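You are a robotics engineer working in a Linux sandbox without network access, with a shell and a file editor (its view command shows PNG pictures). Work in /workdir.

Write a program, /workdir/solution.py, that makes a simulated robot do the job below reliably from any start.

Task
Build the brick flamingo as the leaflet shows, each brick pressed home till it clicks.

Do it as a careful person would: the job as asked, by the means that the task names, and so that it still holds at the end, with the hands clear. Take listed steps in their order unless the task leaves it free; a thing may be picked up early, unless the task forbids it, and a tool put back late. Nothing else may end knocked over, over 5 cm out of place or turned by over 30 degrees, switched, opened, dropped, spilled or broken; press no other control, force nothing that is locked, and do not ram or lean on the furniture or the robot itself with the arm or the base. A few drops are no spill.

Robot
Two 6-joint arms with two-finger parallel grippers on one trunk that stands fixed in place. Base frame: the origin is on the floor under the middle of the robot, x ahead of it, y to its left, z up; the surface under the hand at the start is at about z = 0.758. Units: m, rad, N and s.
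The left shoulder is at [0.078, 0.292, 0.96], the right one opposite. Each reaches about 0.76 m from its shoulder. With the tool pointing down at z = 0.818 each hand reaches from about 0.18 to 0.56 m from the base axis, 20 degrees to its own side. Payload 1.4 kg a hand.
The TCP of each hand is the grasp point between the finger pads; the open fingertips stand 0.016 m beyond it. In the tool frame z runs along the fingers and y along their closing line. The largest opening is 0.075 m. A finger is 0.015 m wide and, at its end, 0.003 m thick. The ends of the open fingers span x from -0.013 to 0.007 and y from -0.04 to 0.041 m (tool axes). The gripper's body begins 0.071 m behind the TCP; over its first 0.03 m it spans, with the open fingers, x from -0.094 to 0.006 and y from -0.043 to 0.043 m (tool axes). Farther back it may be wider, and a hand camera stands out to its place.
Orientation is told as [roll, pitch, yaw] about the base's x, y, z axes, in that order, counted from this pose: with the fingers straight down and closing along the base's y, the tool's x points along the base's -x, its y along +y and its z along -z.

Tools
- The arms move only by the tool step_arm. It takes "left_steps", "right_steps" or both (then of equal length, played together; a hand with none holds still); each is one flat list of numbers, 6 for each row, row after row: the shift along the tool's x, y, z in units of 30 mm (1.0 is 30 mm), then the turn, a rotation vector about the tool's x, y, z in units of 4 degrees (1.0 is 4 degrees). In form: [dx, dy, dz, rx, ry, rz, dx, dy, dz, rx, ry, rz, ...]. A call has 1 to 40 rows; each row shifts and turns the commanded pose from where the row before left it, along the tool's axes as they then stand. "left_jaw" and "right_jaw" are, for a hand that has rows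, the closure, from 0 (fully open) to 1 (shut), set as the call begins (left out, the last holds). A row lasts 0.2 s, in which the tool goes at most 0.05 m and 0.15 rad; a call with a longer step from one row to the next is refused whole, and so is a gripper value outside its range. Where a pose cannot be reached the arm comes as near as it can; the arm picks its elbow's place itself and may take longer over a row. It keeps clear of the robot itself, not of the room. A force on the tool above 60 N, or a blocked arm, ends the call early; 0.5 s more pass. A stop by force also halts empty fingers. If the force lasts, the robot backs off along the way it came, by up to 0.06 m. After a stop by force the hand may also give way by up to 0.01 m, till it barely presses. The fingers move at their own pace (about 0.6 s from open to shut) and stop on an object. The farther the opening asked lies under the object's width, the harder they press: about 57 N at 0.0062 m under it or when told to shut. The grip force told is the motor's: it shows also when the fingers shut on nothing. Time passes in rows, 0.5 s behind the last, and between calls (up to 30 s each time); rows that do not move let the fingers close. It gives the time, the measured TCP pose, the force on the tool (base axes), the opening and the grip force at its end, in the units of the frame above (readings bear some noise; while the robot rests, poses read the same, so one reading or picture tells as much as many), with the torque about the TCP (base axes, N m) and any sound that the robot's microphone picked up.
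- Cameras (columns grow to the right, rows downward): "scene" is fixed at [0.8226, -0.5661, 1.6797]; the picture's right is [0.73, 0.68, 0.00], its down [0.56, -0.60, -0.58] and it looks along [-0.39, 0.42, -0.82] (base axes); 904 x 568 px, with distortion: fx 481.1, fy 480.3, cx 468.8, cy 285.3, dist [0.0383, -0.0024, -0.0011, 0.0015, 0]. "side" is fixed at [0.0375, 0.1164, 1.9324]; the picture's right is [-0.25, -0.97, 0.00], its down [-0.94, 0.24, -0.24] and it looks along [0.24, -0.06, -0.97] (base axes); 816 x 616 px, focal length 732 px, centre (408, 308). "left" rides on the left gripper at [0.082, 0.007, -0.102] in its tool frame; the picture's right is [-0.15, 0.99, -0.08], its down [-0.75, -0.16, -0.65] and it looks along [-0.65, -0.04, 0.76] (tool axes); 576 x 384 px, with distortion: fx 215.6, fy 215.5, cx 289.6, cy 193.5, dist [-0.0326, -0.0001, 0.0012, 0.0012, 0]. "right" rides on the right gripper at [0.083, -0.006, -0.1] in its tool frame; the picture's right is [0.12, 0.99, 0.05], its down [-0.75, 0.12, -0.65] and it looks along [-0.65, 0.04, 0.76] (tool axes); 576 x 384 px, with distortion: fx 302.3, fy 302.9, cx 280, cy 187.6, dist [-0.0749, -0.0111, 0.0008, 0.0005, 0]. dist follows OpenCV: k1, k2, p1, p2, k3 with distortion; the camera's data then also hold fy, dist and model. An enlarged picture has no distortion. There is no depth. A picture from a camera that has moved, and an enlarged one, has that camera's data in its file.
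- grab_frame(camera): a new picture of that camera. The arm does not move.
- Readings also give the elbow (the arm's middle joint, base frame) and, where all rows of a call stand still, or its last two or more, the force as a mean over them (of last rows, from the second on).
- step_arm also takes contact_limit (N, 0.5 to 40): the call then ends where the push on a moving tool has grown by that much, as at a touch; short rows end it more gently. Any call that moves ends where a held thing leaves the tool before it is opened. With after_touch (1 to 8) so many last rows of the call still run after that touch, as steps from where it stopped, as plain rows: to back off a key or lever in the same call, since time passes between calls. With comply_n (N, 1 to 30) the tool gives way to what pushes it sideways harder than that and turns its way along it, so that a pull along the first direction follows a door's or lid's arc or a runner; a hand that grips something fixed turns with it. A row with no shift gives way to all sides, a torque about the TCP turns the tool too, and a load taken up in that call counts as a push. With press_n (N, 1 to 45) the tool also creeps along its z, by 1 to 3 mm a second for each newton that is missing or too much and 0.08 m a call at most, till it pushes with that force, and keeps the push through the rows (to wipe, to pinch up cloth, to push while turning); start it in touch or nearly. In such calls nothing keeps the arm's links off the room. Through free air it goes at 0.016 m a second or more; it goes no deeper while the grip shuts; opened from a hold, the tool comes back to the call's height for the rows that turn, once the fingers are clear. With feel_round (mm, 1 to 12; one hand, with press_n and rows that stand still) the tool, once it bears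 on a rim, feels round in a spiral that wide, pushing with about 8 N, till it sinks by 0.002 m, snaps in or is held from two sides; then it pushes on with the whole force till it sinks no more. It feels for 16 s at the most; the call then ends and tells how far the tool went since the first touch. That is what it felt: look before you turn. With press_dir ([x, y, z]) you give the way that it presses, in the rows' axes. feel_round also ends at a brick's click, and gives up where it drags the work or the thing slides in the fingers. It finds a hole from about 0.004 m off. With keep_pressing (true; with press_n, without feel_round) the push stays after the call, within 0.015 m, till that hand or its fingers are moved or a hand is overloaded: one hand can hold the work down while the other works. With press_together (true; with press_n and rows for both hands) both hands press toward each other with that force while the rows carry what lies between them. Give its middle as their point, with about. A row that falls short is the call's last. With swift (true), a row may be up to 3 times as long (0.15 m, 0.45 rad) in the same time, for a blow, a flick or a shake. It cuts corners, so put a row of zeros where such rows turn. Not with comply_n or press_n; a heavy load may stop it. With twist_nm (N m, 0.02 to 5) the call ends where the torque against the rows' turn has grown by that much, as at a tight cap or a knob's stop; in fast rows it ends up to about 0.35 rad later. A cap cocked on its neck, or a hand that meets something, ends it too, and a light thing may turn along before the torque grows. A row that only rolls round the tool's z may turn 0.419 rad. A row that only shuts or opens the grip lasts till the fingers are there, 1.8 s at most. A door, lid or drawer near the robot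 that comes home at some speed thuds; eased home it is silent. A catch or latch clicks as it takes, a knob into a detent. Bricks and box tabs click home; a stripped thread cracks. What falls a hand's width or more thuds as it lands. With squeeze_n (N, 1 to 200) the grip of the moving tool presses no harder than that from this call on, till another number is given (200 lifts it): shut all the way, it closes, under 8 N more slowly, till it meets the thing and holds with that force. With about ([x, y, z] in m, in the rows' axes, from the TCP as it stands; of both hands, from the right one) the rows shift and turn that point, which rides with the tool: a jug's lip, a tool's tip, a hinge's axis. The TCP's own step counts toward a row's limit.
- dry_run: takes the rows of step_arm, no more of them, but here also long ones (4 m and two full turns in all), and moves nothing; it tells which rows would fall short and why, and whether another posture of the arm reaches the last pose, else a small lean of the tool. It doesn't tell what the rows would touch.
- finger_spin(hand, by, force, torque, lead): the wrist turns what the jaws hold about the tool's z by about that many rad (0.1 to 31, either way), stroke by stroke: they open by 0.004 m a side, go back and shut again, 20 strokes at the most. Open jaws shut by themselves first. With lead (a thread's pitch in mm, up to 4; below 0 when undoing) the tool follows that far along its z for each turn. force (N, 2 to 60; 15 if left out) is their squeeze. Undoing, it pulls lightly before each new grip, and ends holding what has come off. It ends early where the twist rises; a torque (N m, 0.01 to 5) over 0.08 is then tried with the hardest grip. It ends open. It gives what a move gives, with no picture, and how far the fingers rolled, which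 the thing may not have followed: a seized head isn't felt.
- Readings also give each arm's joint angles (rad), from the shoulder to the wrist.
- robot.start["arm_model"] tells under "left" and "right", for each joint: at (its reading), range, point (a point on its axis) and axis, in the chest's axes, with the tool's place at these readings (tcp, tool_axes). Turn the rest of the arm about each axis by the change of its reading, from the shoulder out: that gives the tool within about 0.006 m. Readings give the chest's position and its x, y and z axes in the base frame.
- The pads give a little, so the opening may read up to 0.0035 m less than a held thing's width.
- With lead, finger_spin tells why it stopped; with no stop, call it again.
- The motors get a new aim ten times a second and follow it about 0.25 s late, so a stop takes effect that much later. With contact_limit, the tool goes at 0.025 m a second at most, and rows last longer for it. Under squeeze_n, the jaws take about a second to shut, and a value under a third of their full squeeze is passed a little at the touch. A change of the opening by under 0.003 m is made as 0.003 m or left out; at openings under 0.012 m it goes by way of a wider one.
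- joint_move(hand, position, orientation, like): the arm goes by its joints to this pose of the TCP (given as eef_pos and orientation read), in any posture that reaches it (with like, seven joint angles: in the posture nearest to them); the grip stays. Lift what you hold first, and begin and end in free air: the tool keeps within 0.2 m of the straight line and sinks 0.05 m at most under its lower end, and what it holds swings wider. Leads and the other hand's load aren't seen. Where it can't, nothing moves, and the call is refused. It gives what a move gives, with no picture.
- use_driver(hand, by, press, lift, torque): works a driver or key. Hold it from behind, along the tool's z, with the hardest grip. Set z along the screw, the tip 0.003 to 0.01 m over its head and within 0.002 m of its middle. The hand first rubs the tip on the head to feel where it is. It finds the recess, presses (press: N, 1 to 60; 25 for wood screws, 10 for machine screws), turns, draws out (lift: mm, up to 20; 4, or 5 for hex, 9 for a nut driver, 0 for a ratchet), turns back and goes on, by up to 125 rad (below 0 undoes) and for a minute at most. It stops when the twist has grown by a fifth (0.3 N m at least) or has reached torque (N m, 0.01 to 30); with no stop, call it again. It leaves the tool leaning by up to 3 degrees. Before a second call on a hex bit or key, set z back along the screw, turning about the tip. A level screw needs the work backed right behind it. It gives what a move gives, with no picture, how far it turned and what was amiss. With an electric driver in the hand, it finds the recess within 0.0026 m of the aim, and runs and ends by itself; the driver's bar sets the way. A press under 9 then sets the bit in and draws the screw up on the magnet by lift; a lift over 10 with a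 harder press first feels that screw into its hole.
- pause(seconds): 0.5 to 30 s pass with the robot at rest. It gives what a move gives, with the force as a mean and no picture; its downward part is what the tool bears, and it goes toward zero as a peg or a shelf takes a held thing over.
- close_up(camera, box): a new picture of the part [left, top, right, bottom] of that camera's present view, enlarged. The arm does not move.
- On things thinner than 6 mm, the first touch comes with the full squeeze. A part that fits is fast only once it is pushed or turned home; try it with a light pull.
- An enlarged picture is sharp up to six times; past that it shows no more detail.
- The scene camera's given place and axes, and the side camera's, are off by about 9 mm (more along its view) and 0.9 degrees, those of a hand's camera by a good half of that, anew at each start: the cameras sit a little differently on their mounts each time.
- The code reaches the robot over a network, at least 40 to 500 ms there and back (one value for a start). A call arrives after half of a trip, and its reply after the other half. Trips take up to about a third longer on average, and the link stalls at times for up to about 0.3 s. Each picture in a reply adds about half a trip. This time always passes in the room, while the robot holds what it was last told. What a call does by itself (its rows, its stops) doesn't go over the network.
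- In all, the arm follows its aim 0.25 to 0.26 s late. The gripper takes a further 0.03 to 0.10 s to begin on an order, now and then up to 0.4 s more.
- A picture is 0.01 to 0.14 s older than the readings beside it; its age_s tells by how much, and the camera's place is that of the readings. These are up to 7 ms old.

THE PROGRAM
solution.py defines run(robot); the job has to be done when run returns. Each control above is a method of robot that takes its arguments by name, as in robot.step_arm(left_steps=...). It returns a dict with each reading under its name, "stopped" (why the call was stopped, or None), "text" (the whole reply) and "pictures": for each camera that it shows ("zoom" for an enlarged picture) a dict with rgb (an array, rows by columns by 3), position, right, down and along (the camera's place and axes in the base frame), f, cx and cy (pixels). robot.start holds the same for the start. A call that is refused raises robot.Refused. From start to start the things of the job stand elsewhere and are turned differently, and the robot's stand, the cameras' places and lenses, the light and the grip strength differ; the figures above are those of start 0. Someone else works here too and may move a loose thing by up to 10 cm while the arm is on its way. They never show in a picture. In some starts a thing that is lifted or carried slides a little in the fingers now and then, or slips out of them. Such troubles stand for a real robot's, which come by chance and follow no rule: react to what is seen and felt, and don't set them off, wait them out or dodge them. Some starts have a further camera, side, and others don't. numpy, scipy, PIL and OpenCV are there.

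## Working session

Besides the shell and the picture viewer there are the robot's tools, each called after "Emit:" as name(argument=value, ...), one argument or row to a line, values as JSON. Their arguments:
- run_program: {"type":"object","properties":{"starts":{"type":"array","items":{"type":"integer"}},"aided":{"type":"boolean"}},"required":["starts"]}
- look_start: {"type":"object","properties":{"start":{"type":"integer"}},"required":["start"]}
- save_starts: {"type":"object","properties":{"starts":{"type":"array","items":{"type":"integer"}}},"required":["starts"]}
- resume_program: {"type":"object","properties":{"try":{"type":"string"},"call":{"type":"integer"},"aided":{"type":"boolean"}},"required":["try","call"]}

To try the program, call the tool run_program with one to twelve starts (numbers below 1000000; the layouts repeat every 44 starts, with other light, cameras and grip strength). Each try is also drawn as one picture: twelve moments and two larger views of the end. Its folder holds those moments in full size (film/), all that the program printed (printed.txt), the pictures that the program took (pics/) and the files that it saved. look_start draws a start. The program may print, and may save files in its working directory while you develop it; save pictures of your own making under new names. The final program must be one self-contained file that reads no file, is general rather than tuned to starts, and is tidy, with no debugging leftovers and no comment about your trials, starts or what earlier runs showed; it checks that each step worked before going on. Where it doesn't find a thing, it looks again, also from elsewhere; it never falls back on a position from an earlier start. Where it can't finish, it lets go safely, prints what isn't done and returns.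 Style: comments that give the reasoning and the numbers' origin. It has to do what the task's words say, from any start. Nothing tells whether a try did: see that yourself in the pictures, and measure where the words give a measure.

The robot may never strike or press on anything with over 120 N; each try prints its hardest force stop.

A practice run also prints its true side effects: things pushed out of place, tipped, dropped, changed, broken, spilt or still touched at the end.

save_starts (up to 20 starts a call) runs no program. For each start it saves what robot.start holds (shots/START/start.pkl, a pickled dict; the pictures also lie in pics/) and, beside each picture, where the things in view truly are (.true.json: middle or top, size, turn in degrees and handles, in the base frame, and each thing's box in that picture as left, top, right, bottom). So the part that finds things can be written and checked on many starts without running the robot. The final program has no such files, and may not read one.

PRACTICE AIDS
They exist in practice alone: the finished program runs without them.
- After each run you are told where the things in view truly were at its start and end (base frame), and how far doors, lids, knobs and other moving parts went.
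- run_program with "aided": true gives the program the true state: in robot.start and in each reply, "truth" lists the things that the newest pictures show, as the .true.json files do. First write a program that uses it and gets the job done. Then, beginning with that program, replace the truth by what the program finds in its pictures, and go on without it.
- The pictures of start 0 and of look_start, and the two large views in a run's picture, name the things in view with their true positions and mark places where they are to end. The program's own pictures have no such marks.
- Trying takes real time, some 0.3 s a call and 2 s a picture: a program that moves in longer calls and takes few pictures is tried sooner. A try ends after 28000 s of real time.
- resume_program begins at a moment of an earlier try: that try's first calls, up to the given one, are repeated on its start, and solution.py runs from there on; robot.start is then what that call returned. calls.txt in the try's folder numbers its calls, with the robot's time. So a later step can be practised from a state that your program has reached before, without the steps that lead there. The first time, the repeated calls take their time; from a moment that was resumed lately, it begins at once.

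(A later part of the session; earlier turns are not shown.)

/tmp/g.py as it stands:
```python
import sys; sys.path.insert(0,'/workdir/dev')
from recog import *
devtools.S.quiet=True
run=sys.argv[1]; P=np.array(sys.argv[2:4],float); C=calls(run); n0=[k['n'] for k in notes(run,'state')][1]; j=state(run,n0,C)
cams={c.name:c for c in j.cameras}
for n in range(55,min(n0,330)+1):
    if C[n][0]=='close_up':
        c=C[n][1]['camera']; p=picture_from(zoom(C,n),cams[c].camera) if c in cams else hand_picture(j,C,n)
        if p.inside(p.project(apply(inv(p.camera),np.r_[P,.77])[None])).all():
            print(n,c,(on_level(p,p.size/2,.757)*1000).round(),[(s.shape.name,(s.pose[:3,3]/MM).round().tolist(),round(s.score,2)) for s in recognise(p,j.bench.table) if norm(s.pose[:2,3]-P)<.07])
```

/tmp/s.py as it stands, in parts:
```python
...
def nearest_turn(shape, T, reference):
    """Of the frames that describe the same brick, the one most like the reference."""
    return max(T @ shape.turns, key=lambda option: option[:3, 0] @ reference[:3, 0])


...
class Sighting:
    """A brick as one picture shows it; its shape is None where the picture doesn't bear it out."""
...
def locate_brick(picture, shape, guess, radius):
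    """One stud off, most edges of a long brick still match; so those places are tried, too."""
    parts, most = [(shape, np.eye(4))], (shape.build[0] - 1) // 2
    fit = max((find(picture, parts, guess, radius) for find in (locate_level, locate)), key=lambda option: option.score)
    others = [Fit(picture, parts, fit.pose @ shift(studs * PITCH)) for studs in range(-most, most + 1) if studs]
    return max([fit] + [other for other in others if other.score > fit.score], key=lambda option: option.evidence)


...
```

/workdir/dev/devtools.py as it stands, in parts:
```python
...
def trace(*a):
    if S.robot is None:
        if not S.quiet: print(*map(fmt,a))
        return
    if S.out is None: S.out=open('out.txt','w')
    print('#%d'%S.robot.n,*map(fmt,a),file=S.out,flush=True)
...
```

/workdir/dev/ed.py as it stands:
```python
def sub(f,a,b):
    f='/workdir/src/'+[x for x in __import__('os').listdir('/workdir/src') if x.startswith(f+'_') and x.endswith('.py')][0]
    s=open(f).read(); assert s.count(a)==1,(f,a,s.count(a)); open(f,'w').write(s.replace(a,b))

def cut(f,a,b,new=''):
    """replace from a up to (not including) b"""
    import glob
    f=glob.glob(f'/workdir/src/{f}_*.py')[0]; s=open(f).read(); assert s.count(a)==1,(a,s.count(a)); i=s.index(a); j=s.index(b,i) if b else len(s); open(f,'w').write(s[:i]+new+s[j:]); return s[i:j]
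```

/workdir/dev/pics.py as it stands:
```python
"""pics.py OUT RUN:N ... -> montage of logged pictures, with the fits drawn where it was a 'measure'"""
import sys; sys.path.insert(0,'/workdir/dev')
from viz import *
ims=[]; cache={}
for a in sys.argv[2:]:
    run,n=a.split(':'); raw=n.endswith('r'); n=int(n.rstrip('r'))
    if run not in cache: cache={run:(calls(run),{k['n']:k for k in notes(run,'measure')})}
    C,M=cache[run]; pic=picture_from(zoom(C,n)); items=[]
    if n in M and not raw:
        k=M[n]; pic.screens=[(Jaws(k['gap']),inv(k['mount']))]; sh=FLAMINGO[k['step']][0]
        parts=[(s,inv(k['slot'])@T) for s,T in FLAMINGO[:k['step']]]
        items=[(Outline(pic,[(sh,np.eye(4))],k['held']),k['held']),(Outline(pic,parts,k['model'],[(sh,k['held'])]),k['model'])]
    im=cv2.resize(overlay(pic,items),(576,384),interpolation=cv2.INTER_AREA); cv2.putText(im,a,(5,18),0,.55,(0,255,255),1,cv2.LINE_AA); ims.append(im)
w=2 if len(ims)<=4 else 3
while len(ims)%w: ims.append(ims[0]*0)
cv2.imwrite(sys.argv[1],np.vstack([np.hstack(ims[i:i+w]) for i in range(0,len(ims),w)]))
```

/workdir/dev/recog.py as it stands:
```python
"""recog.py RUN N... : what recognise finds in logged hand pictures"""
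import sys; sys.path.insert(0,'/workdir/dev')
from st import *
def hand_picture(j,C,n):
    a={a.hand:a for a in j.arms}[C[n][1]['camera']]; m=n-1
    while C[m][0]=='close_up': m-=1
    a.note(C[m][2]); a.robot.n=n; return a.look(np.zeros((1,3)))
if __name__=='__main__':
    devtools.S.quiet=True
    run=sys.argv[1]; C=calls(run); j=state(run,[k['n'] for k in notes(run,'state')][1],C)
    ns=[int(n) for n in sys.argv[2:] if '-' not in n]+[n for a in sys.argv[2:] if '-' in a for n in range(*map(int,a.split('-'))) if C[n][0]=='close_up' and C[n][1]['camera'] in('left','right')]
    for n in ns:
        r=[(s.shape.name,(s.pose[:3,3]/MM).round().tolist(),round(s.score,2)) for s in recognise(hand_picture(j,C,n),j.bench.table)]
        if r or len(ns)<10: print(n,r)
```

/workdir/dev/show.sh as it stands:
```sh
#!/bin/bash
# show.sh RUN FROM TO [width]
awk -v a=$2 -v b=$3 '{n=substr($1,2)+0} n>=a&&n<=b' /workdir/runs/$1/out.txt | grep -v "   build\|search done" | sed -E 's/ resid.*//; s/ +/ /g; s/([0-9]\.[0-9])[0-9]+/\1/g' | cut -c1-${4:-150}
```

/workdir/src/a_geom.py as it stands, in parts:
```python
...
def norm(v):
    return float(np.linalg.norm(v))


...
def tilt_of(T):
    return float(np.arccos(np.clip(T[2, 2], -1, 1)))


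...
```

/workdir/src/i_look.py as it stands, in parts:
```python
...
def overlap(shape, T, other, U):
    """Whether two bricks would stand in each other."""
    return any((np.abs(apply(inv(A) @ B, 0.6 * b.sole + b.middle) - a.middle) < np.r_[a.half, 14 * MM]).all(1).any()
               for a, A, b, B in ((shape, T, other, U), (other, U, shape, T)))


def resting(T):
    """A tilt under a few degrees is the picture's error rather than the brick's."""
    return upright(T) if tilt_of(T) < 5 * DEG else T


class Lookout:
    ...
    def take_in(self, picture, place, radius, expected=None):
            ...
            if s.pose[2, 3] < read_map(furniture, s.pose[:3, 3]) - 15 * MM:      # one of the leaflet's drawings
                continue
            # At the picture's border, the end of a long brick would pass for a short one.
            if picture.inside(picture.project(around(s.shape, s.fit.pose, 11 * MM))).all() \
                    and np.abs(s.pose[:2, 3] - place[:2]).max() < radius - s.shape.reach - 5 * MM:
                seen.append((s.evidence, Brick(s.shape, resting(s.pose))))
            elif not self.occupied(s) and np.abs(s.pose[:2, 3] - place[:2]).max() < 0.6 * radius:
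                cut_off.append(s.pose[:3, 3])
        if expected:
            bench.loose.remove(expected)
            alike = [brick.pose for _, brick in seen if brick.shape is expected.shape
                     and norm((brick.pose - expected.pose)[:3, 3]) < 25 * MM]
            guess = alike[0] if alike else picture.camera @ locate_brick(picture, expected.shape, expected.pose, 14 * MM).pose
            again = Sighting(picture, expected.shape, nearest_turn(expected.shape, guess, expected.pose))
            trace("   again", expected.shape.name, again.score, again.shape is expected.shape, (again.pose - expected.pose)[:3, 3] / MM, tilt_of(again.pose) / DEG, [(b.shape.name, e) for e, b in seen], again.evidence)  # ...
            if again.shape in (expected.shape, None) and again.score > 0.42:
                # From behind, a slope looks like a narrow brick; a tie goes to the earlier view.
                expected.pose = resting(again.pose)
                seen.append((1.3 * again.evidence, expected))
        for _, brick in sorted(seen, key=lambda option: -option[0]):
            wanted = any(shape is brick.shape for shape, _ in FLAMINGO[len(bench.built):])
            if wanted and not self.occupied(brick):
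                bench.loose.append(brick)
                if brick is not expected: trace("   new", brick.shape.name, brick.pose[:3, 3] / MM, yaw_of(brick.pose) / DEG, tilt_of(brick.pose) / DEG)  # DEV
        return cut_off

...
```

```bash
cd /workdir && python3 /tmp/g.py 043_start155 0.465 0.353 | cut -c1-200; grep -a -E "new|again|search|INTERR|BUILT" runs/043_start155/out.txt | cut -c1-160 | head -70
```

```text
58 left [926. 242. 757.] []
60 left [491. 269. 757.] []
62 left [387. 585. 757.] []
64 left [700. 874. 757.] [('orange round brick', [468.0, 356.0, 751.0], 0.51)]
70 scene [309. 303. 757.] [('orange round brick', [450.0, 382.0, 758.0], 0.87)]
71 scene [343. 537. 757.] [('orange round brick', [450.0, 382.0, 757.0], 0.82)]
75 scene [511. 306. 757.] [('orange round brick', [450.0, 382.0, 757.0], 0.82)]
76 scene [417. 518. 757.] [('orange round brick', [451.0, 382.0, 758.0], 0.87)]
80 scene [679. 268. 757.] [('orange round brick', [450.0, 382.0, 757.0], 0.86)]
81 scene [520. 412. 757.] [('orange round brick', [450.0, 382.0, 758.0], 0.85)]
109 left [433. 376. 757.] [('green 2x2 plate', [436.0, 416.0, 762.0], 0.72), ('green 2x2 plate', [466.0, 358.0, 770.0], 0.5)]
121 side [291. 283. 757.] [('green 2x2 plate', [441.0, 415.0, 774.0], 0.89), ('orange round brick', [471.0, 358.0, 768.0], 0.73)]
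126 side [494. 283. 757.] [('green 2x2 plate', [442.0, 415.0, 772.0], 0.91), ('orange round brick', [471.0, 358.0, 769.0], 0.87)]
127 side [450. 395. 757.] [('green 2x2 plate', [441.0, 414.0, 775.0], 0.92), ('orange round brick', [471.0, 358.0, 768.0], 0.84)]
140 left [462. 366. 757.] [('orange round brick', [462.0, 358.0, 762.0], 0.87)]
264 left [435. 413. 757.] [('green 2x2 plate', [435.0, 414.0, 761.0], 0.76)]
300 scene [309. 303. 757.] [('orange round brick', [450.0, 382.0, 757.0], 0.86)]
301 scene [343. 537. 757.] [('orange round brick', [450.0, 382.0, 757.0], 0.82)]
305 scene [511. 306. 757.] [('orange round brick', [450.0, 382.0, 757.0], 0.82)]
306 scene [417. 518. 757.] [('orange round brick', [450.0, 382.0, 758.0], 0.87)]
310 scene [679. 268. 757.] [('orange round brick', [450.0, 382.0, 757.0], 0.86)]
311 scene [520. 412. 757.] [('orange round brick', [450.0, 382.0, 758.0], 0.85)]
327 left [440. 385. 757.] [('green 2x2 plate', [435.0, 414.0, 761.0], 0.7)]
#83    new pink 2x2 plate [509 -393 755] -69.5 0
#83    new orange round brick [521 -267 759] -77 0
#85    new red slope [381 -270 760] -90.4 0
#86    new orange round brick [303 -157 758] -20.8 0
#88    new pink 2x4 brick [639 -232 755] -110 0
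#96    new pink round brick [514 -28 758] -102 0
#97    new black slope [570 13 756] 1.64 0
#97    new white 1x2 brick [586 105 755] -22.6 0
#99    new pink 2x3 brick [411 -11 758] -24.8 0
#101    new white slope [334 115 759] 161 0
#109    new green 2x2 plate [436 416 762] -2.03 0
#109    new green 2x2 plate [466 358 770] -96.3 0
#138    new orange round brick [308 281 759] -114 0
#144    again pink 2x2 plate 0.799 True [1.07 2.81 0.76] 0.496 ((pink 2x2 plate 119)) 119
#146    again orange round brick 0.87 True [2.10 0.65 2.60] 0.53 ((orange round brick 119)) 119
#148    again orange round brick 0.809 True [-0.80 0.87 -0.66] 0.447 ((orange round brick 114)) 114
#150    again pink 2x4 brick 0.912 True [-2.44 -0.13 0.04] 0.382 ((pink 2x4 brick 278)) 278
#152    again pink round brick 0.764 True [-3.21 3.65 -1.32] 1.93 ((black slope 110) (pink round brick 102)) 102
#154    again pink 2x3 brick 0.966 True [-1.14 -0.05 0.05] 0.539 ((pink 2x3 brick 227)) 227
#158    again orange round brick 0.818 True [-0.70 -1.83 -1.66] 0.431 ((orange round brick 109)) 109
#354    new pink round brick [569 247 761] -135 0
#360    again pink 2x2 plate 0.994 True [1.19 -3.14 -0.41] 0.446 ((pink 2x2 plate 150)) 150
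#362    again orange round brick 0.895 True [-1.68 0.52 -0.46] 0.481 ((orange round brick 122)) 122
#364    again orange round brick 0.881 True [4.66 1.78 -1.43] 0.0893 ((orange round brick 120)) 120
#366    again pink 2x4 brick 0.85 True [2.36 -1.73 1.81] 0.841 ((pink 2x4 brick 247)) 247
#368    again pink round brick 0.875 True [0.44 -0.16 1.83] 0.73 ((pink round brick 123)) 123
#370    again pink 2x3 brick 0.903 True [2.23 0.40 0.66] 0.646 ((pink 2x3 brick 200)) 200
#374    again orange round brick 0.864 True [-0.16 3.07 0.28] 0.386 ((orange round brick 117)) 117
#376    again pink round brick 0.568 False [-0.86 1.03 -2.10] 2.62 () 83
#473    new pink 2x6 brick [627 418 762] -105 0
#513 search done, missing (orange round brick)
#513 search done, missing ()
#515    again green 2x2 plate 0.625 True [-0.41 -3.32 2.40] 0.925 ((green 2x2 plate 106)) 106
#544 BUILT 1
#544 search done, missing ()
#546    again orange round brick 0.697 True [-0.34 0.40 -0.06] 1.46 () 74.6
#573 BUILT 2
#573 search done, missing ()
#575    again orange round brick 0.811 True [0.88 -6.24 4.24] 0.987 () 98.3
#575 INTERRUPTED the orange round brick lies otherwise than was thought
#577 search done, missing ()
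#579    again orange round brick 0.782 True [0.69 -0.28 -0.49] 0.925 () 106
#592 INTERRUPTED the left arm stopped: stopped in row 6 (left hand): the held thing left the tool; the commanded pose is now the measured one
#601    new orange round brick [476 148 768] -6.21 0
#671    again orange round brick 0.821 True [-0.53 0.72 -1.03] 0.852 ((orange round brick 113)) 113
#673    again pink round brick 0.823 True [1.51 -1.88 0.20] 0.223 ((black slope 152) (pink round brick 108)) 108
#675    again pink round brick 0.894 True [4.21 -0.97 0.67] 0.746 ((pink round brick 113)) 113
#677    again orange round brick 0.784 True [2.37 -0.43 0.12] 3.06 ((orange round brick 104)) 104
#857    again orange round brick 0.879 True [2.94 -1.21 2.06] 0.449 ((orange round brick 119)) 119
#859    again pink round brick 0.816 True [-0.53 0.08 -1.25] 0.261 ((pink round brick 97.7)) 97.8
#861    again pink round brick 0.792 True [-0.37 -2.53 -0.76] 0.867 ((pink round brick 101)) 101
#863    again orange round brick 0.899 True [-1.53 0.25 -0.05] 2.95 () 114
#998 search done, missing (orange round brick)
#1000    again orange round brick 0.785 True [-3.99 0.12 -0.43] 2.96 () 113
#1031 BUILT 3
#1031 search done, missing ()
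#1035    again orange round brick 0.773 True [-0.30 -2.72 -2.01] 0.924 () 99.2
#1063 BUILT 4
#1113    again pink round brick 0.811 True [-0.91 1.84 -1.22] 1.17 ((black slope 112) (pink round brick 105)) 105
#1115    again pink round brick 0.86 True [-3.05 3.59 1.67] 1.22 ((pink round brick 112)) 112
#1299    again pink round brick 0.834 True [1.74 0.33 2.56] 0.883 ((black slope 141) (pink round brick 111)) 111
#1301    again pink round brick 0.8 True [-0.60 -1.50 -2.81] 1.14 ((pink round brick 110)) 110
#1435 search done, missing (orange round brick)
```

```bash
cd /workdir && cat src/c_fit.py; cat dev/colour_data.py; cat dev/st.py
```

```text
from b_shapes import *


# ----------------------------------------------------------------------------
# Pictures, and fitting shapes to their edges
# ----------------------------------------------------------------------------

def told_frame(data):
    """A camera's frame as its data give it: x right, y down, z along the view."""
    axes = np.array([data["right"], data["down"], data["along"]], float).T
    return frame(Rotation.from_matrix(axes).as_matrix(), data["position"])


def picture_from(data, camera=None, screens=()):
    centre = data["cx"] - 0.5, data["cy"] - 0.5        # counted from the first pixel's middle
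    return Picture(data["rgb"], data["f"], centre, told_frame(data) if camera is None else camera, screens)


class Picture:
    """An undistorted picture."""

    def __init__(self, rgb, f, centre, camera, screens=()):
        self.rgb = np.asarray(rgb, np.float32)
        self.size = np.array(self.rgb.shape[1::-1])
        self.f, self.centre = f, np.asarray(centre, float)
        self.camera = camera                  # best known frame of the camera in the room
        self.screens = list(screens)          # (solid, frame in the camera) of what rides in front
        self.cache = {}
        # Where the picture is burnt out no edge can show, so its absence counts for little.
        self.legible = np.float32(np.where(self.smooth(0.8).min(2) > 243, 0.2, 1))

    def project(self, points):
        return points[..., :2] / np.maximum(points[..., 2:], 1e-3) * self.f + self.centre

    def rays(self, pixels):
        xy = (np.asarray(pixels, float) - self.centre) / self.f
        return np.concatenate([xy, np.ones_like(xy[..., :1])], -1)

    def inside(self, pixels, margin=2):
        return ((pixels >= margin) & (pixels <= self.size - 1 - margin)).all(-1)

    def smooth(self, sigma):
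        if sigma not in self.cache:
            self.cache[sigma] = cv2.GaussianBlur(self.rgb, (0, 0), sigma)
        return self.cache[sigma]

    def faint(self, brightness):
        """The colour change per pixel at which an edge begins to count."""
        return 1.2 + 0.012 * brightness

    def directions(self, spread):
        """Edge direction at each pixel as (cos, sin) of twice its angle, so that
        light-to-dark equals dark-to-light; near zero where there is no edge."""
        key = ("directions", spread)
        if key not in self.cache:
            image = self.smooth(0.8)
            gx, gy = (cv2.Scharr(image, -1, *d, scale=1 / 32) for d in ((1, 0), (0, 1)))
            xx, yy, xy = (gx * gx).sum(2), (gy * gy).sum(2), (gx * gy).sum(2)
            power = xx + yy
            scale = 0.6 * power + 0.4 * cv2.GaussianBlur(power, (0, 0), 1.5)
            scale += (1.5 * self.faint(image.mean(2))) ** 2
            field = np.dstack([(xx - yy) / scale, 2 * xy / scale])
            self.cache[key] = cv2.GaussianBlur(field, (0, 0), spread) if spread else field
        return self.cache[key]


def sample(image, pixels):
    """Image values at an (n, m, 2) array of pixel positions."""
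    return cv2.remap(image, np.asarray(pixels, np.float32), None, cv2.INTER_LINEAR,
                     borderMode=cv2.BORDER_REPLICATE)


class Outline:
    """The visible edges of a rigid group of bricks.

    parts: (shape, frame in the group) pairs; pose: the group in the camera
    frame; screens: (solid, frame in the camera) pairs that may stand in front.
    """

    def __init__(self, picture, parts, pose, screens=(), most=2500):
        self.picture = picture
        eye, found = inv(pose)[:3, 3], []
        for index, (shape, T) in enumerate(parts):
            points, tangents, on_stud = shape.edges(apply(inv(T), eye))
            found.append((apply(T, points), tangents @ T[:3, :3].T, on_stud,
                          np.full(len(points), index)))
        points, tangents, on_stud, part = (np.concatenate(column) for column in zip(*found))
        keep = np.flatnonzero(picture.inside(picture.project(apply(pose, points))))
        others = [(solid, inv(pose) @ T) for solid, T in [*screens, *picture.screens]]
        for solid, T in others + (list(parts) if len(parts) > 1 else []):
            keep = keep[~solid.hides(apply(inv(T), points[keep]), apply(inv(T), eye))]
        self.share = len(keep) / max(len(points), 1)
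        if len(keep) > most:
            keep = keep[np.linspace(0, len(keep) - 1, most).astype(int)]
        self.points, self.tangents = points[keep], tangents[keep]
        self.on_stud, self.part = on_stud[keep], part[keep]

    def __len__(self):
        return len(self.points)

    def draw(self, pose):
        """Pixels, edge normals, and weights that discount foreshortened edges."""
        X, t = apply(pose, self.points), self.tangents @ pose[:3, :3].T
        along = t[:, :2] - X[:, :2] / X[:, 2:] * t[:, 2:]
        weight = np.minimum(np.linalg.norm(along, axis=1), 1)
        return self.picture.project(X), unit(along)[:, ::-1] * [1, -1], weight

    def agreement(self, pose, offsets=((0, 0),), spread=0):
        """How well each point's edge direction matches the picture's, from -1
        to 1, for each pixel offset; and the points' weights."""
        pixels, normals, weight = self.draw(pose)
        field = sample(self.picture.directions(spread), pixels[:, None] + np.asarray(offsets))
        nx, ny = normals[:, :1], normals[:, 1:]
        return field[..., 0] * (nx * nx - ny * ny) + field[..., 1] * 2 * nx * ny, weight

    def score(self, pose, chosen=slice(None)):
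        """Mean agreement: about 0 by chance, above 0.4 for a good fit."""
        if len(self.points[chosen]) < 10:
            return 0.0
        match, weight = self.agreement(pose)
        weight *= sample(self.picture.legible, [self.draw(pose)[0]])[0]
        return float(weight[chosen] @ match[chosen, 0] / weight[chosen].sum())

    def slide(self, pose, radius, step=2.0):
        """The best (score, pose) among shifts across the view within radius (m)."""
        if len(self) < 10:
            return 0.0, pose
        middle = apply(pose, self.points.mean(0))
        reach = max(radius * self.picture.f / middle[2], step)
        grid = np.arange(-int(reach / step), int(reach / step) + 1) * step
        offsets = np.stack(np.meshgrid(grid, grid), -1).reshape(-1, 2)
        offsets = offsets[np.hypot(*offsets.T) <= reach + step / 2]
        match, weight = self.agreement(pose, offsets, step / 2)
        scores = weight @ match / weight.sum()
        best = int(scores.argmax())
        return float(scores[best]), shift(*offsets[best] * middle[2] / self.picture.f) @ pose

    def nearby_edges(self, pixels, normals, reach):
        """Offsets along each normal at which the picture has an edge, with
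        their strengths between 0 and 1."""
        steps = np.arange(-reach - 2, reach + 3, dtype=float)
        line = pixels[:, None] + steps[:, None] * normals[:, None]
        side = normals[:, None, ::-1] * [1.2, -1.2]
        image = self.picture.smooth(0.7)
        left, middle, right = (sample(image, line + k * side) for k in (-1, 0, 1))
        profile = (left + middle + right) / 3
        slope = np.linalg.norm(profile[:, 2:] - profile[:, :-2], axis=2) / 2
        before, here, after = slope[:, :-2], slope[:, 1:-1], slope[:, 2:]
        crosswise = np.linalg.norm(right - left, axis=2)[:, 2:-2] / 2.4
        faint = self.picture.faint(profile[:, 2:-2].mean(2))
        strength = here ** 2 / (here ** 2 + 3 * crosswise ** 2 + (1.5 * faint) ** 2)
        strength *= ((here > before) & (here >= after)) * strength
        strength *= np.sqrt(here / (here.max(1, keepdims=True) + 1e-6))
        fraction = (before - after) / (2 * np.minimum(before - 2 * here + after, -1e-6))
        return steps[2:-2] + np.clip(fraction, -0.5, 0.5), strength


def belief(*spreads):
    """Information matrix for standard deviations of a frame's six freedoms."""
    return np.diag(1 / np.square(np.hstack([np.broadcast_to(s, 3) for s in spreads])))


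class Fit:
    """Refines the pose of a group of bricks until its edges lie on the picture's.

    prior is a (pose, information) pair in the group's own axes. Each round
    looks for edges near the drawn ones and narrows how far they may be off.
    """

    def __init__(self, picture, parts, pose, screens=(), prior=None, blur=3.0):
        expected, trust = prior or (pose, belief(20 * MM, 10 * DEG))
        self.pose, self.outline = pose, Outline(picture, parts, pose, screens)
        for count, width in enumerate(np.geomspace(blur, 0.7, 5)):
            if count == 3:
                self.outline = Outline(picture, parts, self.pose, screens)
            if len(self.outline) < 20:
                break
            self.improve(width, expected, trust)
        self.score = self.outline.score(self.pose)
        # Summed over the edges, so that a whole brick beats a part of itself.
        self.evidence = (self.score - 0.4) * len(self.outline)

    def improve(self, width, expected, trust):
        outline = self.outline
        pixels, normals, weight = outline.draw(self.pose)
        offsets, strength = outline.nearby_edges(pixels, normals, int(2 * width + 2))
        X = apply(self.pose, outline.points)
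        push = np.c_[normals, -(normals * X[:, :2]).sum(1) / X[:, 2]] * outline.picture.f / X[:, 2:]
        push = push @ self.pose[:3, :3]
        J = np.c_[push, np.cross(outline.points, push)]
        # Neighbouring points share their errors (bevels, shadows), so each
        # counts as if it were uncertain by a pixel plus 0.3 mm.
        weight = weight / (1 + width ** 2 / 2 + (0.3 * MM * outline.picture.f / X[:, 2]) ** 2)
        to_prior, step = to_twist(inv(self.pose) @ expected), np.zeros(6)
        for _ in range(6):
            chance = strength * np.exp(-0.5 * ((offsets - (J @ step)[:, None]) / width) ** 2)
            chance /= chance.sum(1, keepdims=True) + 0.15
            information = J.T @ (J * (weight * chance.sum(1))[:, None])
            pull = J.T @ (weight * (chance * offsets).sum(1))
            step = np.linalg.solve(information + trust, pull + trust @ to_prior)
        self.pose = self.pose @ from_twist(step)
import sys,re,glob,pickle; sys.path.insert(0,'/workdir/dev')
from st import *
import d_find, shots
devtools.S.quiet=True
lay={}
for s in shots.starts(): lay.setdefault(s%44,s)
d_find.kind_of=lambda form,o,p: form
data=[]
for d in sorted(sum((glob.glob(f'/workdir/runs/{a}*') for a in sys.argv[1:]),[])):
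    run=d.split('/')[-1]; C=calls(run); tr=truth(lay[int(run.split('start')[1])%44]); txt=open(d+'/out.txt').read()
    ns=sorted({int(n) for n in re.findall(r'#(\d+) +(?:again|new) ',txt)})
    states=[k['n'] for k in notes(run,'state')]; j=state(run,states[1],C); arms={a.hand:a for a in j.arms}
    for n in ns:
        name,k,r=C[n]
        if name!='close_up' or k['camera'] not in arms: continue
        a=arms[k['camera']]; m=n-1
        while C[m][0]=='close_up': m-=1
        a.note(C[m][2]); a.robot.n=n; pic=a.look(np.zeros((1,3)))
        for s in recognise(pic,j.bench.table):
            c=[(norm((T-s.pose)[:2,3]),sh.name) for sh,T in tr if sh.build==s.shape.build]
            if c and min(c)[0]<.02:
                o=s.fit.outline; px=o.draw(s.fit.pose)[0]; rim=px[~o.on_stud]
                if not pic.inside(rim).all(): continue
                data.append(dict(run=run,n=n,name=min(c)[1],inner=sample(pic.rgb,[rim+t*(rim.mean(0)-rim) for t in (.1,.2,.35)]).reshape(-1,3),
                    outer=sample(pic.rgb,[rim+t*(rim.mean(0)-rim) for t in (-.3,-.6)]).reshape(-1,3),studs=sample(pic.rgb,[px[o.on_stud]]).reshape(-1,3)))
    print(run,len(data),flush=True)
pickle.dump(data,open('/tmp/colours.pkl','wb'))
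"""offline state loader"""
import sys; sys.path.insert(0,'/workdir/dev')
from cal_data import *
from viz import *
import devtools, k_build
from k_build import *
def state(run,n,C=None):
    devtools.S.robot=Fake(C or {0:read_first(run)}); j=devtools.restore(run,n,Builder); devtools.S.robot=None; return j
def read_first(run):
    with open(f'/workdir/runs/{run}/log.pkl','rb') as f: return pickle.load(f)
def mapview(run,B,extra=None,w=900,crop=None):
    colours=list(notes(run,'chart'))[-1]['colours']
    im=colours[...,::-1].copy(); im[B.clutter>0]=(im[B.clutter>0]*.4+np.array([0,0,150])).astype(np.uint8)
    cv2.drawContours(im,cv2.findContours(B.top,cv2.RETR_EXTERNAL,cv2.CHAIN_APPROX_SIMPLE)[0],-1,(255,255,0),1)
    for s in B.fixed[:1]: cv2.polylines(im,[cv2.convexHull(cells_of(s))],True,(255,0,0),2)
    for sh,T in [(b.shape,b.pose) for b in B.loose]+[(BASE,B.plate)]+(extra or []): cv2.polylines(im,[cv2.convexHull(cells_of(apply(T,sh.corners)))],True,(0,255,0),2)
    im=np.ascontiguousarray(im.transpose(1,0,2)[::-1,::-1]); return cv2.resize(im,(w,w*im.shape[0]//im.shape[1]),interpolation=cv2.INTER_AREA)
devtools.S.quiet=False
```

```bash
cd /workdir && python3 dev/pics.py /tmp/a.png 043_start155:109 043_start155:140 043_start155:264 043_start155:327 043_start155:579 043_start155:581 043_start155:589 043_start155:591 043_start155:601 2>&1 | tail -1; dev/show.sh 043_start155 573 602 220; sed -n '580,596p' runs/043_start155/calls.txt | cut -c1-200
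```

```text
#573 left [1.0 -0.0 1.3 0.1 -0.2 0.2]
#573 BUILT 2
#573 -- state, built 2 t 933 cpu 68.8
#573 plan (4.4 8.5)
#573 pick left orange round brick [307 -154 756] lean [0.0] twist 0 pad [0.0 0.0 16] [-1.0 1.1 -0.6 -0.4 0.0 1.6]
#575 again orange round brick 0.8 True [0.8 -6.2 4.2] 0.9 () 98.3
#575 hindrance -0 2.4
#575 INTERRUPTED the orange round brick lies otherwise than was thought
#577 -- state, built 2 t 941 cpu 70.1
#577 plan (4.4 8.5)
#577 pick left orange round brick [308 -160 760] lean [0.0] twist 0 pad [0.0 0.0 16] [-1.1 1.1 -0.6 -0.4 0.0 -1.8]
#579 again orange round brick 0.7 True [0.6 -0.2 -0.4] 0.9 () 106
#581 down 0.8 [0.0 -0.2 0.8] [-0.5 0.3 2.5]
#585 settled [0.9 -2.1 2.9]
#586 gently 31.2 [1.6 -2.8 3.6]
#589 hold 0.8 [-0.0 0.0 -3.2 0.6 0.2 0.3] 30.6
#589 deliver [1.9 1.9 inf inf] inf
#591 attach left orange round brick [-0.4 0.9 -0.2 -0.6 0.0 -0.7] lean 0.7
#592 INTERRUPTED the left arm stopped: stopped in row 6 (left hand): the held thing left the tool; the commanded pose is now the measured one
#594 -- state, built 2 t 976 cpu 72.8
#601 new orange round brick [476 148 768] -6.2 0
580 881.2 s step_arm
581 881.4 s close_up
582 882.5 s step_arm
583 883.4 s step_arm
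584 884.2 s step_arm
585 885.3 s step_arm
586 887.8 s step_arm
587 888.9 s step_arm
588 891.0 s step_arm
589 891.2 s close_up
590 894.7 s step_arm
591 894.8 s close_up
592 898.3 s step_arm
593 899.6 s step_arm
594 901.0 s step_arm
595 902.4 s joint_move
596 904.5 s step_arm
```

View /tmp/a.png

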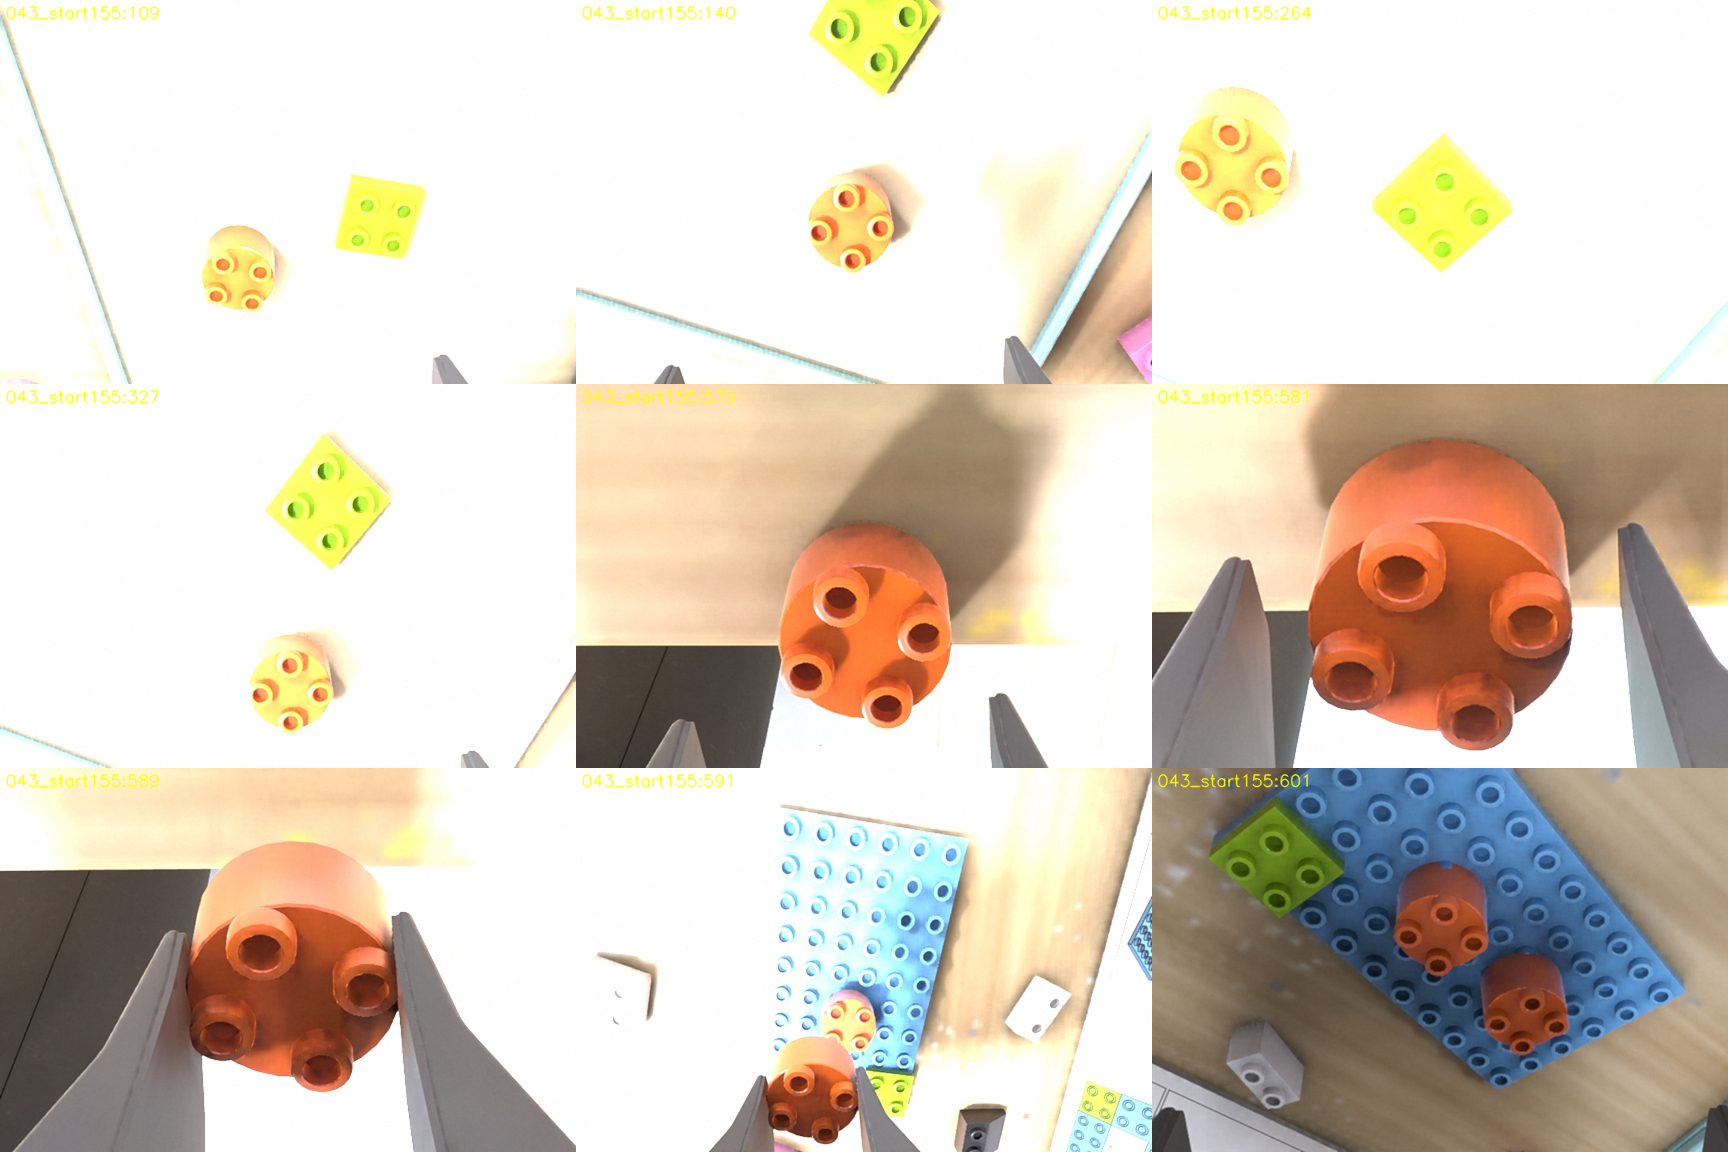

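```bash
cd /workdir && cat dev/ed.py && python3 - <<'E'
import sys; sys.path.insert(0,'dev')
from ed import *
cut('i','''        if expected:
            bench.loose.remove(expected)''','''        for _, brick in sorted(seen, key''','''        # A known brick competes anew where another kind shows in its place: half hidden, it may have been mistaken.
        new = [brick for _, brick in seen]
        for known in [brick for brick in bench.loose if brick is expected or any(
                other.shape is not brick.shape and overlap(other.shape, other.pose, brick.shape, brick.pose) for other in new)]:
            bench.loose.remove(known)
            alike = [brick.pose for brick in new if brick.shape is known.shape and norm((brick.pose - known.pose)[:3, 3]) < 25 * MM]
            guess = alike[0] if alike else picture.camera @ locate_brick(picture, known.shape, known.pose, 14 * MM).pose
            again = Sighting(picture, known.shape, nearest_turn(known.shape, guess, known.pose))
            trace("   again" if known is expected else "   rival", known.shape.name, again.score, again.shape is known.shape, (again.pose - known.pose)[:3, 3] / MM, tilt_of(again.pose) / DEG, [(b.shape.name, e) for e, b in seen], again.evidence)  # DEV
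            if again.shape in (known.shape, None) and again.score > 0.42:
                # From behind, a slope looks like a narrow brick; a tie goes to the earlier view.
                known.pose = resting(again.pose) if known is expected else known.pose
                seen.append((1.3 * again.evidence, known))
''')
sub('i','''if brick is not expected: trace("   new"''','''if brick in new: trace("   new"''')
E
grep -n "def take_in" -A42 src/i_look.py | cut -c1-170
```

```text
def sub(f,a,b):
    f='/workdir/src/'+[x for x in __import__('os').listdir('/workdir/src') if x.startswith(f+'_') and x.endswith('.py')][0]
    s=open(f).read(); assert s.count(a)==1,(f,a,s.count(a)); open(f,'w').write(s.replace(a,b))

def cut(f,a,b,new=''):
    """replace from a up to (not including) b"""
    import glob
    f=glob.glob(f'/workdir/src/{f}_*.py')[0]; s=open(f).read(); assert s.count(a)==1,(a,s.count(a)); i=s.index(a); j=s.index(b,i) if b else len(s); open(f,'w').write(s[:i]+new+s[j:]); return s[i:j]
132:    def take_in(self, picture, place, radius, expected=None):
133-        """Note the bricks that a hand's picture shows round a place. An expected brick
134-        that isn't there is forgotten. Gives the places of new ones that may be cut off."""
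135-        bench, seen, cut_off = self.bench, [], []
136-        area, furniture = place[:2] + [[-radius], [radius]], bench.relief(without=bench.loose, parts=[])
137-        for s in recognise(picture, place[2], area):
138-            if s.pose[2, 3] < read_map(furniture, s.pose[:3, 3]) - 15 * MM:      # one of the leaflet's drawings
139-                continue
140-            # At the picture's border, the end of a long brick would pass for a short one.
141-            if picture.inside(picture.project(around(s.shape, s.fit.pose, 11 * MM))).all() \
142-                    and np.abs(s.pose[:2, 3] - place[:2]).max() < radius - s.shape.reach - 5 * MM:
143-                seen.append((s.evidence, Brick(s.shape, resting(s.pose))))
144-            elif not self.occupied(s) and np.abs(s.pose[:2, 3] - place[:2]).max() < 0.6 * radius:
145-                cut_off.append(s.pose[:3, 3])
146-        # A known brick competes anew where another kind shows in its place: half hidden, it may have been mistaken.
147-        new = [brick for _, brick in seen]
148-        for known in [brick for brick in bench.loose if brick is expected or any(
149-                other.shape is not brick.shape and overlap(other.shape, other.pose, brick.shape, brick.pose) for other in new)]:
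150-            bench.loose.remove(known)
151-            alike = [brick.pose for brick in new if brick.shape is known.shape and norm((brick.pose - known.pose)[:3, 3]) < 25 * MM]
152-            guess = alike[0] if alike else picture.camera @ locate_brick(picture, known.shape, known.pose, 14 * MM).pose
153-            again = Sighting(picture, known.shape, nearest_turn(known.shape, guess, known.pose))
154-            trace("   again" if known is expected else "   rival", known.shape.name, again.score, again.shape is known.shape, (again.pose - known.pose)[:3, 3] / MM, t
155-            if again.shape in (known.shape, None) and again.score > 0.42:
156-                # From behind, a slope looks like a narrow brick; a tie goes to the earlier view.
157-                known.pose = resting(again.pose) if known is expected else known.pose
158-                seen.append((1.3 * again.evidence, known))
159-        for _, brick in sorted(seen, key=lambda option: -option[0]):
160-            wanted = any(shape is brick.shape for shape, _ in FLAMINGO[len(bench.built):])
161-            if wanted and not self.occupied(brick):
162-                bench.loose.append(brick)
163-                if brick in new: trace("   new", brick.shape.name, brick.pose[:3, 3] / MM, yaw_of(brick.pose) / DEG, tilt_of(brick.pose) / DEG)  # DEV
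164-        return cut_off
165-
166-    def occupied(self, brick):
167-        return any(overlap(brick.shape, brick.pose, *other) for other in self.bench.things(parts=self.bench.built[1:]))
168-
169-    def study(self, arm, place, expected=None):
170-        picture, known = arm.look(ball(place, 0.09), 1.0), list(self.bench.loose)
171-        cut_off = self.take_in(picture, place, 0.13, expected)
172-        for brick in self.bench.loose:
173-            if brick is expected or brick not in known:
174-                self.bench.chart_round(brick, picture, clear_part(arm, picture))
```

```bash
cd /workdir && cat src/b_shapes.py | sed -n 1,223p
```

```text
from a_geom import *


# ----------------------------------------------------------------------------
# Brick shapes
# ----------------------------------------------------------------------------

# Twice the usual toy-brick grid; stud and lip sizes are measured in close-ups.
PITCH = 16 * MM
BRICK_HEIGHT = 19.2 * MM
PLATE_HEIGHT = 6.4 * MM
PLAY = 0.3 * MM                # a brick's side stands this far inside its grid cell ...
ROUND_PLAY = 0.4 * MM          # ... and a round one's this far
STUD_HEIGHT = 4.2 * MM
STUD_RADIUS = 4.8 * MM
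STUD_BEVEL = 0.2 * MM
HOLE_RADIUS = 3.1 * MM
SLOPE_LIP = 7.1 * MM           # upright rim at the foot of a slope
EDGE_STEP = 1.3 * MM           # spacing of the points that stand for an edge


class Convex:
    """A convex solid, kept as the planes of its faces."""

    def __init__(self, corners):
        self.corners = np.asarray(corners, float)
        self.planes = np.unique(ConvexHull(self.corners).equations.round(7), axis=0)

    def hides(self, points, eye):
        """Which of the lines of sight from eye to the points pass through it."""
        height = points @ self.planes[:, :3].T + self.planes[:, 3] + 0.02 * MM
        rate = (eye - points) @ self.planes[:, :3].T
        t = -height / np.where(np.abs(rate) < 1e-12, 1e-12, rate)
        enter = np.where(rate < 0, t, 0).max(1)
        leave = np.where(rate >= 0, t, 1).min(1)
        return enter < leave


class Cylinders:
    """Upright cylinders of one size."""

    def __init__(self, centres, radius, bottom, top):
        self.centres = np.asarray(centres, float).reshape(-1, 2)
        self.radius, self.bottom, self.top = radius, bottom, top

    def hides(self, points, eye):
        ray = eye - points
        rise = np.where(np.abs(ray[:, 2]) < 1e-9, 1e-9, ray[:, 2])
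        ends = (np.array([[self.bottom + 0.02 * MM], [self.top - 0.02 * MM]]) - points[:, 2]) / rise
        enter, leave = np.maximum(ends.min(0), 0), np.minimum(ends.max(0), 1)
        hidden = np.zeros(len(points), bool)
        k = np.flatnonzero(enter < leave)
        dx, dy = (self.centres[:, i] - points[k, i, None] for i in (0, 1))
        rx, ry = ray[k, :1], ray[k, 1:2]
        t = np.clip((dx * rx + dy * ry) / (rx * rx + ry * ry + 1e-12), enter[k, None], leave[k, None])
        hidden[k] = (np.hypot(dx - t * rx, dy - t * ry) < self.radius - 0.05 * MM).any(1)
        return hidden

    def rims(self, height, radius=None):
        """Points and tangents of a level circle on each cylinder."""
        radius = radius or self.radius
        count = 4 * int(round(2 * np.pi * radius / EDGE_STEP / 4))
        angle = (np.arange(count) + 0.5) * 2 * np.pi / count
        outward = np.c_[np.cos(angle), np.sin(angle), np.zeros(count)]
        middles = np.c_[self.centres, np.full(len(self.centres), height)]
        points = (middles[:, None] + radius * outward).reshape(-1, 3)
        return points, np.tile(np.cross(EZ, outward), (len(middles), 1))

    def flanks(self, eye):
        """Points and tangents of the upright outlines as seen from eye."""
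        toward = eye[:2] - self.centres
        ratio = np.minimum(self.radius / (np.linalg.norm(toward, axis=1, keepdims=True) + 1e-9), 1)
        toward = unit(toward)
        across = toward[:, ::-1] * [-1, 1] * np.sqrt(1 - ratio ** 2)
        feet = np.vstack([self.centres + self.radius * (toward * ratio + s * across) for s in (1, -1)])
        heights = np.arange(self.bottom + EDGE_STEP, self.top - EDGE_STEP / 2, EDGE_STEP)
        points = np.c_[np.repeat(feet, len(heights), 0), np.tile(heights, len(feet))]
        return points, np.tile(EZ, (len(points), 1))


def straight_edge(a, b):
    count = max(1, int(round(norm(b - a) / EDGE_STEP)) - 1)
    share = (np.arange(count)[:, None] + 1) / (count + 1)
    return a + share * (b - a), np.tile(unit(b - a), (count, 1))


class Shape:
    """A kind of brick. Its frame lies in the middle of its underside, z up
    through the studs and x along the flamingo; a slope falls toward +x."""

    def __init__(self, name, colour, nx, ny, height=BRICK_HEIGHT, form="box"):
        self.name, self.colour, self.height, self.form = name, colour, height, form
        self.build = nx, ny, height, form
        self.half = a, b = np.array([nx, ny]) * PITCH / 2 - (ROUND_PLAY if form == "round" else PLAY)
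        self.symmetry = 1 if form == "slope" else 4 if nx == ny else 2
        self.turns = spin(EZ, np.arange(self.symmetry) * 2 * np.pi / self.symmetry)   # all look alike
        columns = range(1 if form == "slope" else nx)
        centres = [((i - (nx - 1) / 2) * PITCH, (j - (ny - 1) / 2) * PITCH)
                   for i in columns for j in range(ny)]
        self.studs = Cylinders(centres, STUD_RADIUS, height, height + STUD_HEIGHT)
        if form == "round":
            self.body = Cylinders([0, 0], a, 0, height)
            edges = [self.body.rims(0), self.body.rims(height)]
            self.corners = np.vstack([points[::3] for points, _ in edges])
        else:
            profile = [(-a, 0), (a, 0), (a, height), (-a, height)]
            if form == "slope":
                profile[2:3] = [(a, SLOPE_LIP), (0, height)]
            near, far = (np.array([(x, y, z) for x, z in profile]) for y in (-b, b))
            edges = [straight_edge(p, q) for p, q in zip(near, far)]
            edges += [straight_edge(side[i - 1], side[i]) for side in (near, far)
                      for i in range(len(profile))]
            self.corners = np.vstack([near, far])
            self.body = Convex(self.corners)
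        self.body_points = sum(len(points) for points, _ in edges)
        edges += [self.studs.rims(height), self.studs.rims(self.studs.top, HOLE_RADIUS),
                  self.studs.rims(self.studs.top - STUD_BEVEL, STUD_RADIUS - STUD_BEVEL)]
        self.points, self.tangents = (np.vstack(part) for part in zip(*edges))
        self.middle = np.array([0, 0, height / 2])
        self.sole = lattice(np.linspace(-a, a, nx + 1), np.linspace(-b, b, ny + 1), [0])
        self.reach = float(np.linalg.norm(self.corners[:, :2], axis=1).max())

    def solids(self, T):
        """Corners of the body and of a box round the studs."""
        low, high = self.studs.centres.min(0) - STUD_RADIUS, self.studs.centres.max(0) + STUD_RADIUS
        return [apply(T, self.corners), apply(T, lattice(*zip(low, high), [self.studs.top]))]

    def hides(self, points, eye):
        return self.body.hides(points, eye) | self.studs.hides(points, eye)

    def edges(self, eye):
        """Points and tangents of the edges that can be seen from eye, and
        which of them belong to studs."""
        points, tangents = self.points, self.tangents
        on_stud = np.arange(len(points)) >= self.body_points
        if self.form == "round":
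            flank, upright = self.body.flanks(eye)
            points, tangents = np.vstack([points, flank]), np.vstack([tangents, upright])
            on_stud = np.r_[on_stud, np.zeros(len(flank), bool)]
        seen = ~self.hides(points, eye)
        return points[seen], tangents[seen], on_stud[seen]


def nearest_turn(shape, T, reference):
    """Of the frames that describe the same brick, the one most like the reference."""
    return max(T @ shape.turns, key=lambda option: option[:3, 0] @ reference[:3, 0])


class Finger:
    """One finger in the tool's axes, with its pad in the plane y = 0."""

    # Measured in the hand cameras' pictures (mm): the outline that they see,
    # up the outer edge, over the tip and down the pad's far edge ...
    OUTLINE = [(5.5, 7.5, -7), (6.3, 2.9, 16), (6.3, 0, 16), (-4.8, 0, 16), (-18.6, 0, 0), (-39, 1.8, -20)]
    # ... and cross-sections as (z, far x, thickness); the near side is at x = 6.5.
    SECTIONS = [(16, -5, 3), (-7, -26, 8), (-40, -66, 26)]

    def __init__(self, side):
        nodes = np.array(self.OUTLINE) * [MM, side * MM, MM]
        edges = [straight_edge(a, b) for a, b in zip(nodes, nodes[1:])]
        self.points, self.tangents = (np.vstack(part) for part in zip(*edges))
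        rings = [[(x, y, z + 0.5) for x in (7, far - 0.5) for y in (-0.3, thick + 0.5)]
                 for z, far, thick in self.SECTIONS]
        self.pieces = [Convex(np.array(a + b) * [MM, side * MM, MM]) for a, b in zip(rings, rings[1:])]

    def hides(self, points, eye):
        return np.any([piece.hides(points, eye) for piece in self.pieces], axis=0)


class Jaws:
    """Both fingers at a given opening, in the tool's frame."""

    FINGERS = {side: Finger(side) for side in (1, -1)}

    def __init__(self, gap):
        self.placed = [(finger, side * gap / 2 * EY) for side, finger in self.FINGERS.items()]

    def hides(self, points, eye):
        return np.any([finger.hides(points - at, eye - at) for finger, at in self.placed], axis=0)

    def edges(self, eye):
        points = np.vstack([finger.points + at for finger, at in self.placed])
        return points, np.vstack([finger.tangents for finger, _ in self.placed]), np.zeros(len(points), bool)


BASE = Shape("base plate", "blue", 10, 6, PLATE_HEIGHT)
GREEN_PLATE = Shape("green 2x2 plate", "green", 2, 2, PLATE_HEIGHT)
ORANGE_ROUND = Shape("orange round brick", "orange", 2, 2, form="round")
PINK_6 = Shape("pink 2x6 brick", "pink", 6, 2)
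PINK_4 = Shape("pink 2x4 brick", "pink", 4, 2)
PINK_3 = Shape("pink 2x3 brick", "pink", 3, 2)
PINK_ROUND = Shape("pink round brick", "pink", 2, 2, form="round")
PINK_PLATE = Shape("pink 2x2 plate", "pink", 2, 2, PLATE_HEIGHT)
WHITE_SLOPE = Shape("white slope", "white", 2, 2, form="slope")
RED_SLOPE = Shape("red slope", "red", 2, 2, form="slope")
BLACK_SLOPE = Shape("black slope", "black", 2, 2, form="slope")
WHITE_1 = Shape("white 1x2 brick", "white", 1, 2)
SHAPES = (BASE, GREEN_PLATE, ORANGE_ROUND, PINK_6, PINK_4, PINK_3, PINK_ROUND, PINK_PLATE,
          WHITE_SLOPE, RED_SLOPE, BLACK_SLOPE, WHITE_1)


def slot_of(shape, column, row, layer, turned=False):
    """A brick and its frame on the base plate, from the first stud that it covers."""
    nx, ny = shape.build[:2]
    place = (column + nx / 2 - 5) * PITCH, (row + ny / 2 - 3) * PITCH, PLATE_HEIGHT + layer * BRICK_HEIGHT
    return shape, shift(*place) @ spin(EZ, np.pi * turned)


# The leaflet, one line for each of its steps. Of two neighbours in one step,
# the one that leaves the fingers more room goes on first.
FLAMINGO = [
    (BASE, np.eye(4)),
    slot_of(GREEN_PLATE, 0, 0, 0),
    slot_of(ORANGE_ROUND, 3, 2, 0), slot_of(ORANGE_ROUND, 6, 2, 0),
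    slot_of(ORANGE_ROUND, 3, 2, 1), slot_of(ORANGE_ROUND, 6, 2, 1),
    slot_of(PINK_6, 2, 2, 2),
    slot_of(WHITE_SLOPE, 2, 2, 3, turned=True), slot_of(PINK_4, 4, 2, 3),
    slot_of(PINK_ROUND, 6, 2, 4), slot_of(RED_SLOPE, 4, 2, 4, turned=True),
    slot_of(PINK_ROUND, 6, 2, 5),
    slot_of(PINK_3, 6, 2, 6),
    slot_of(WHITE_1, 6, 2, 7), slot_of(BLACK_SLOPE, 7, 2, 7),
    slot_of(PINK_PLATE, 6, 2, 8),
]
```

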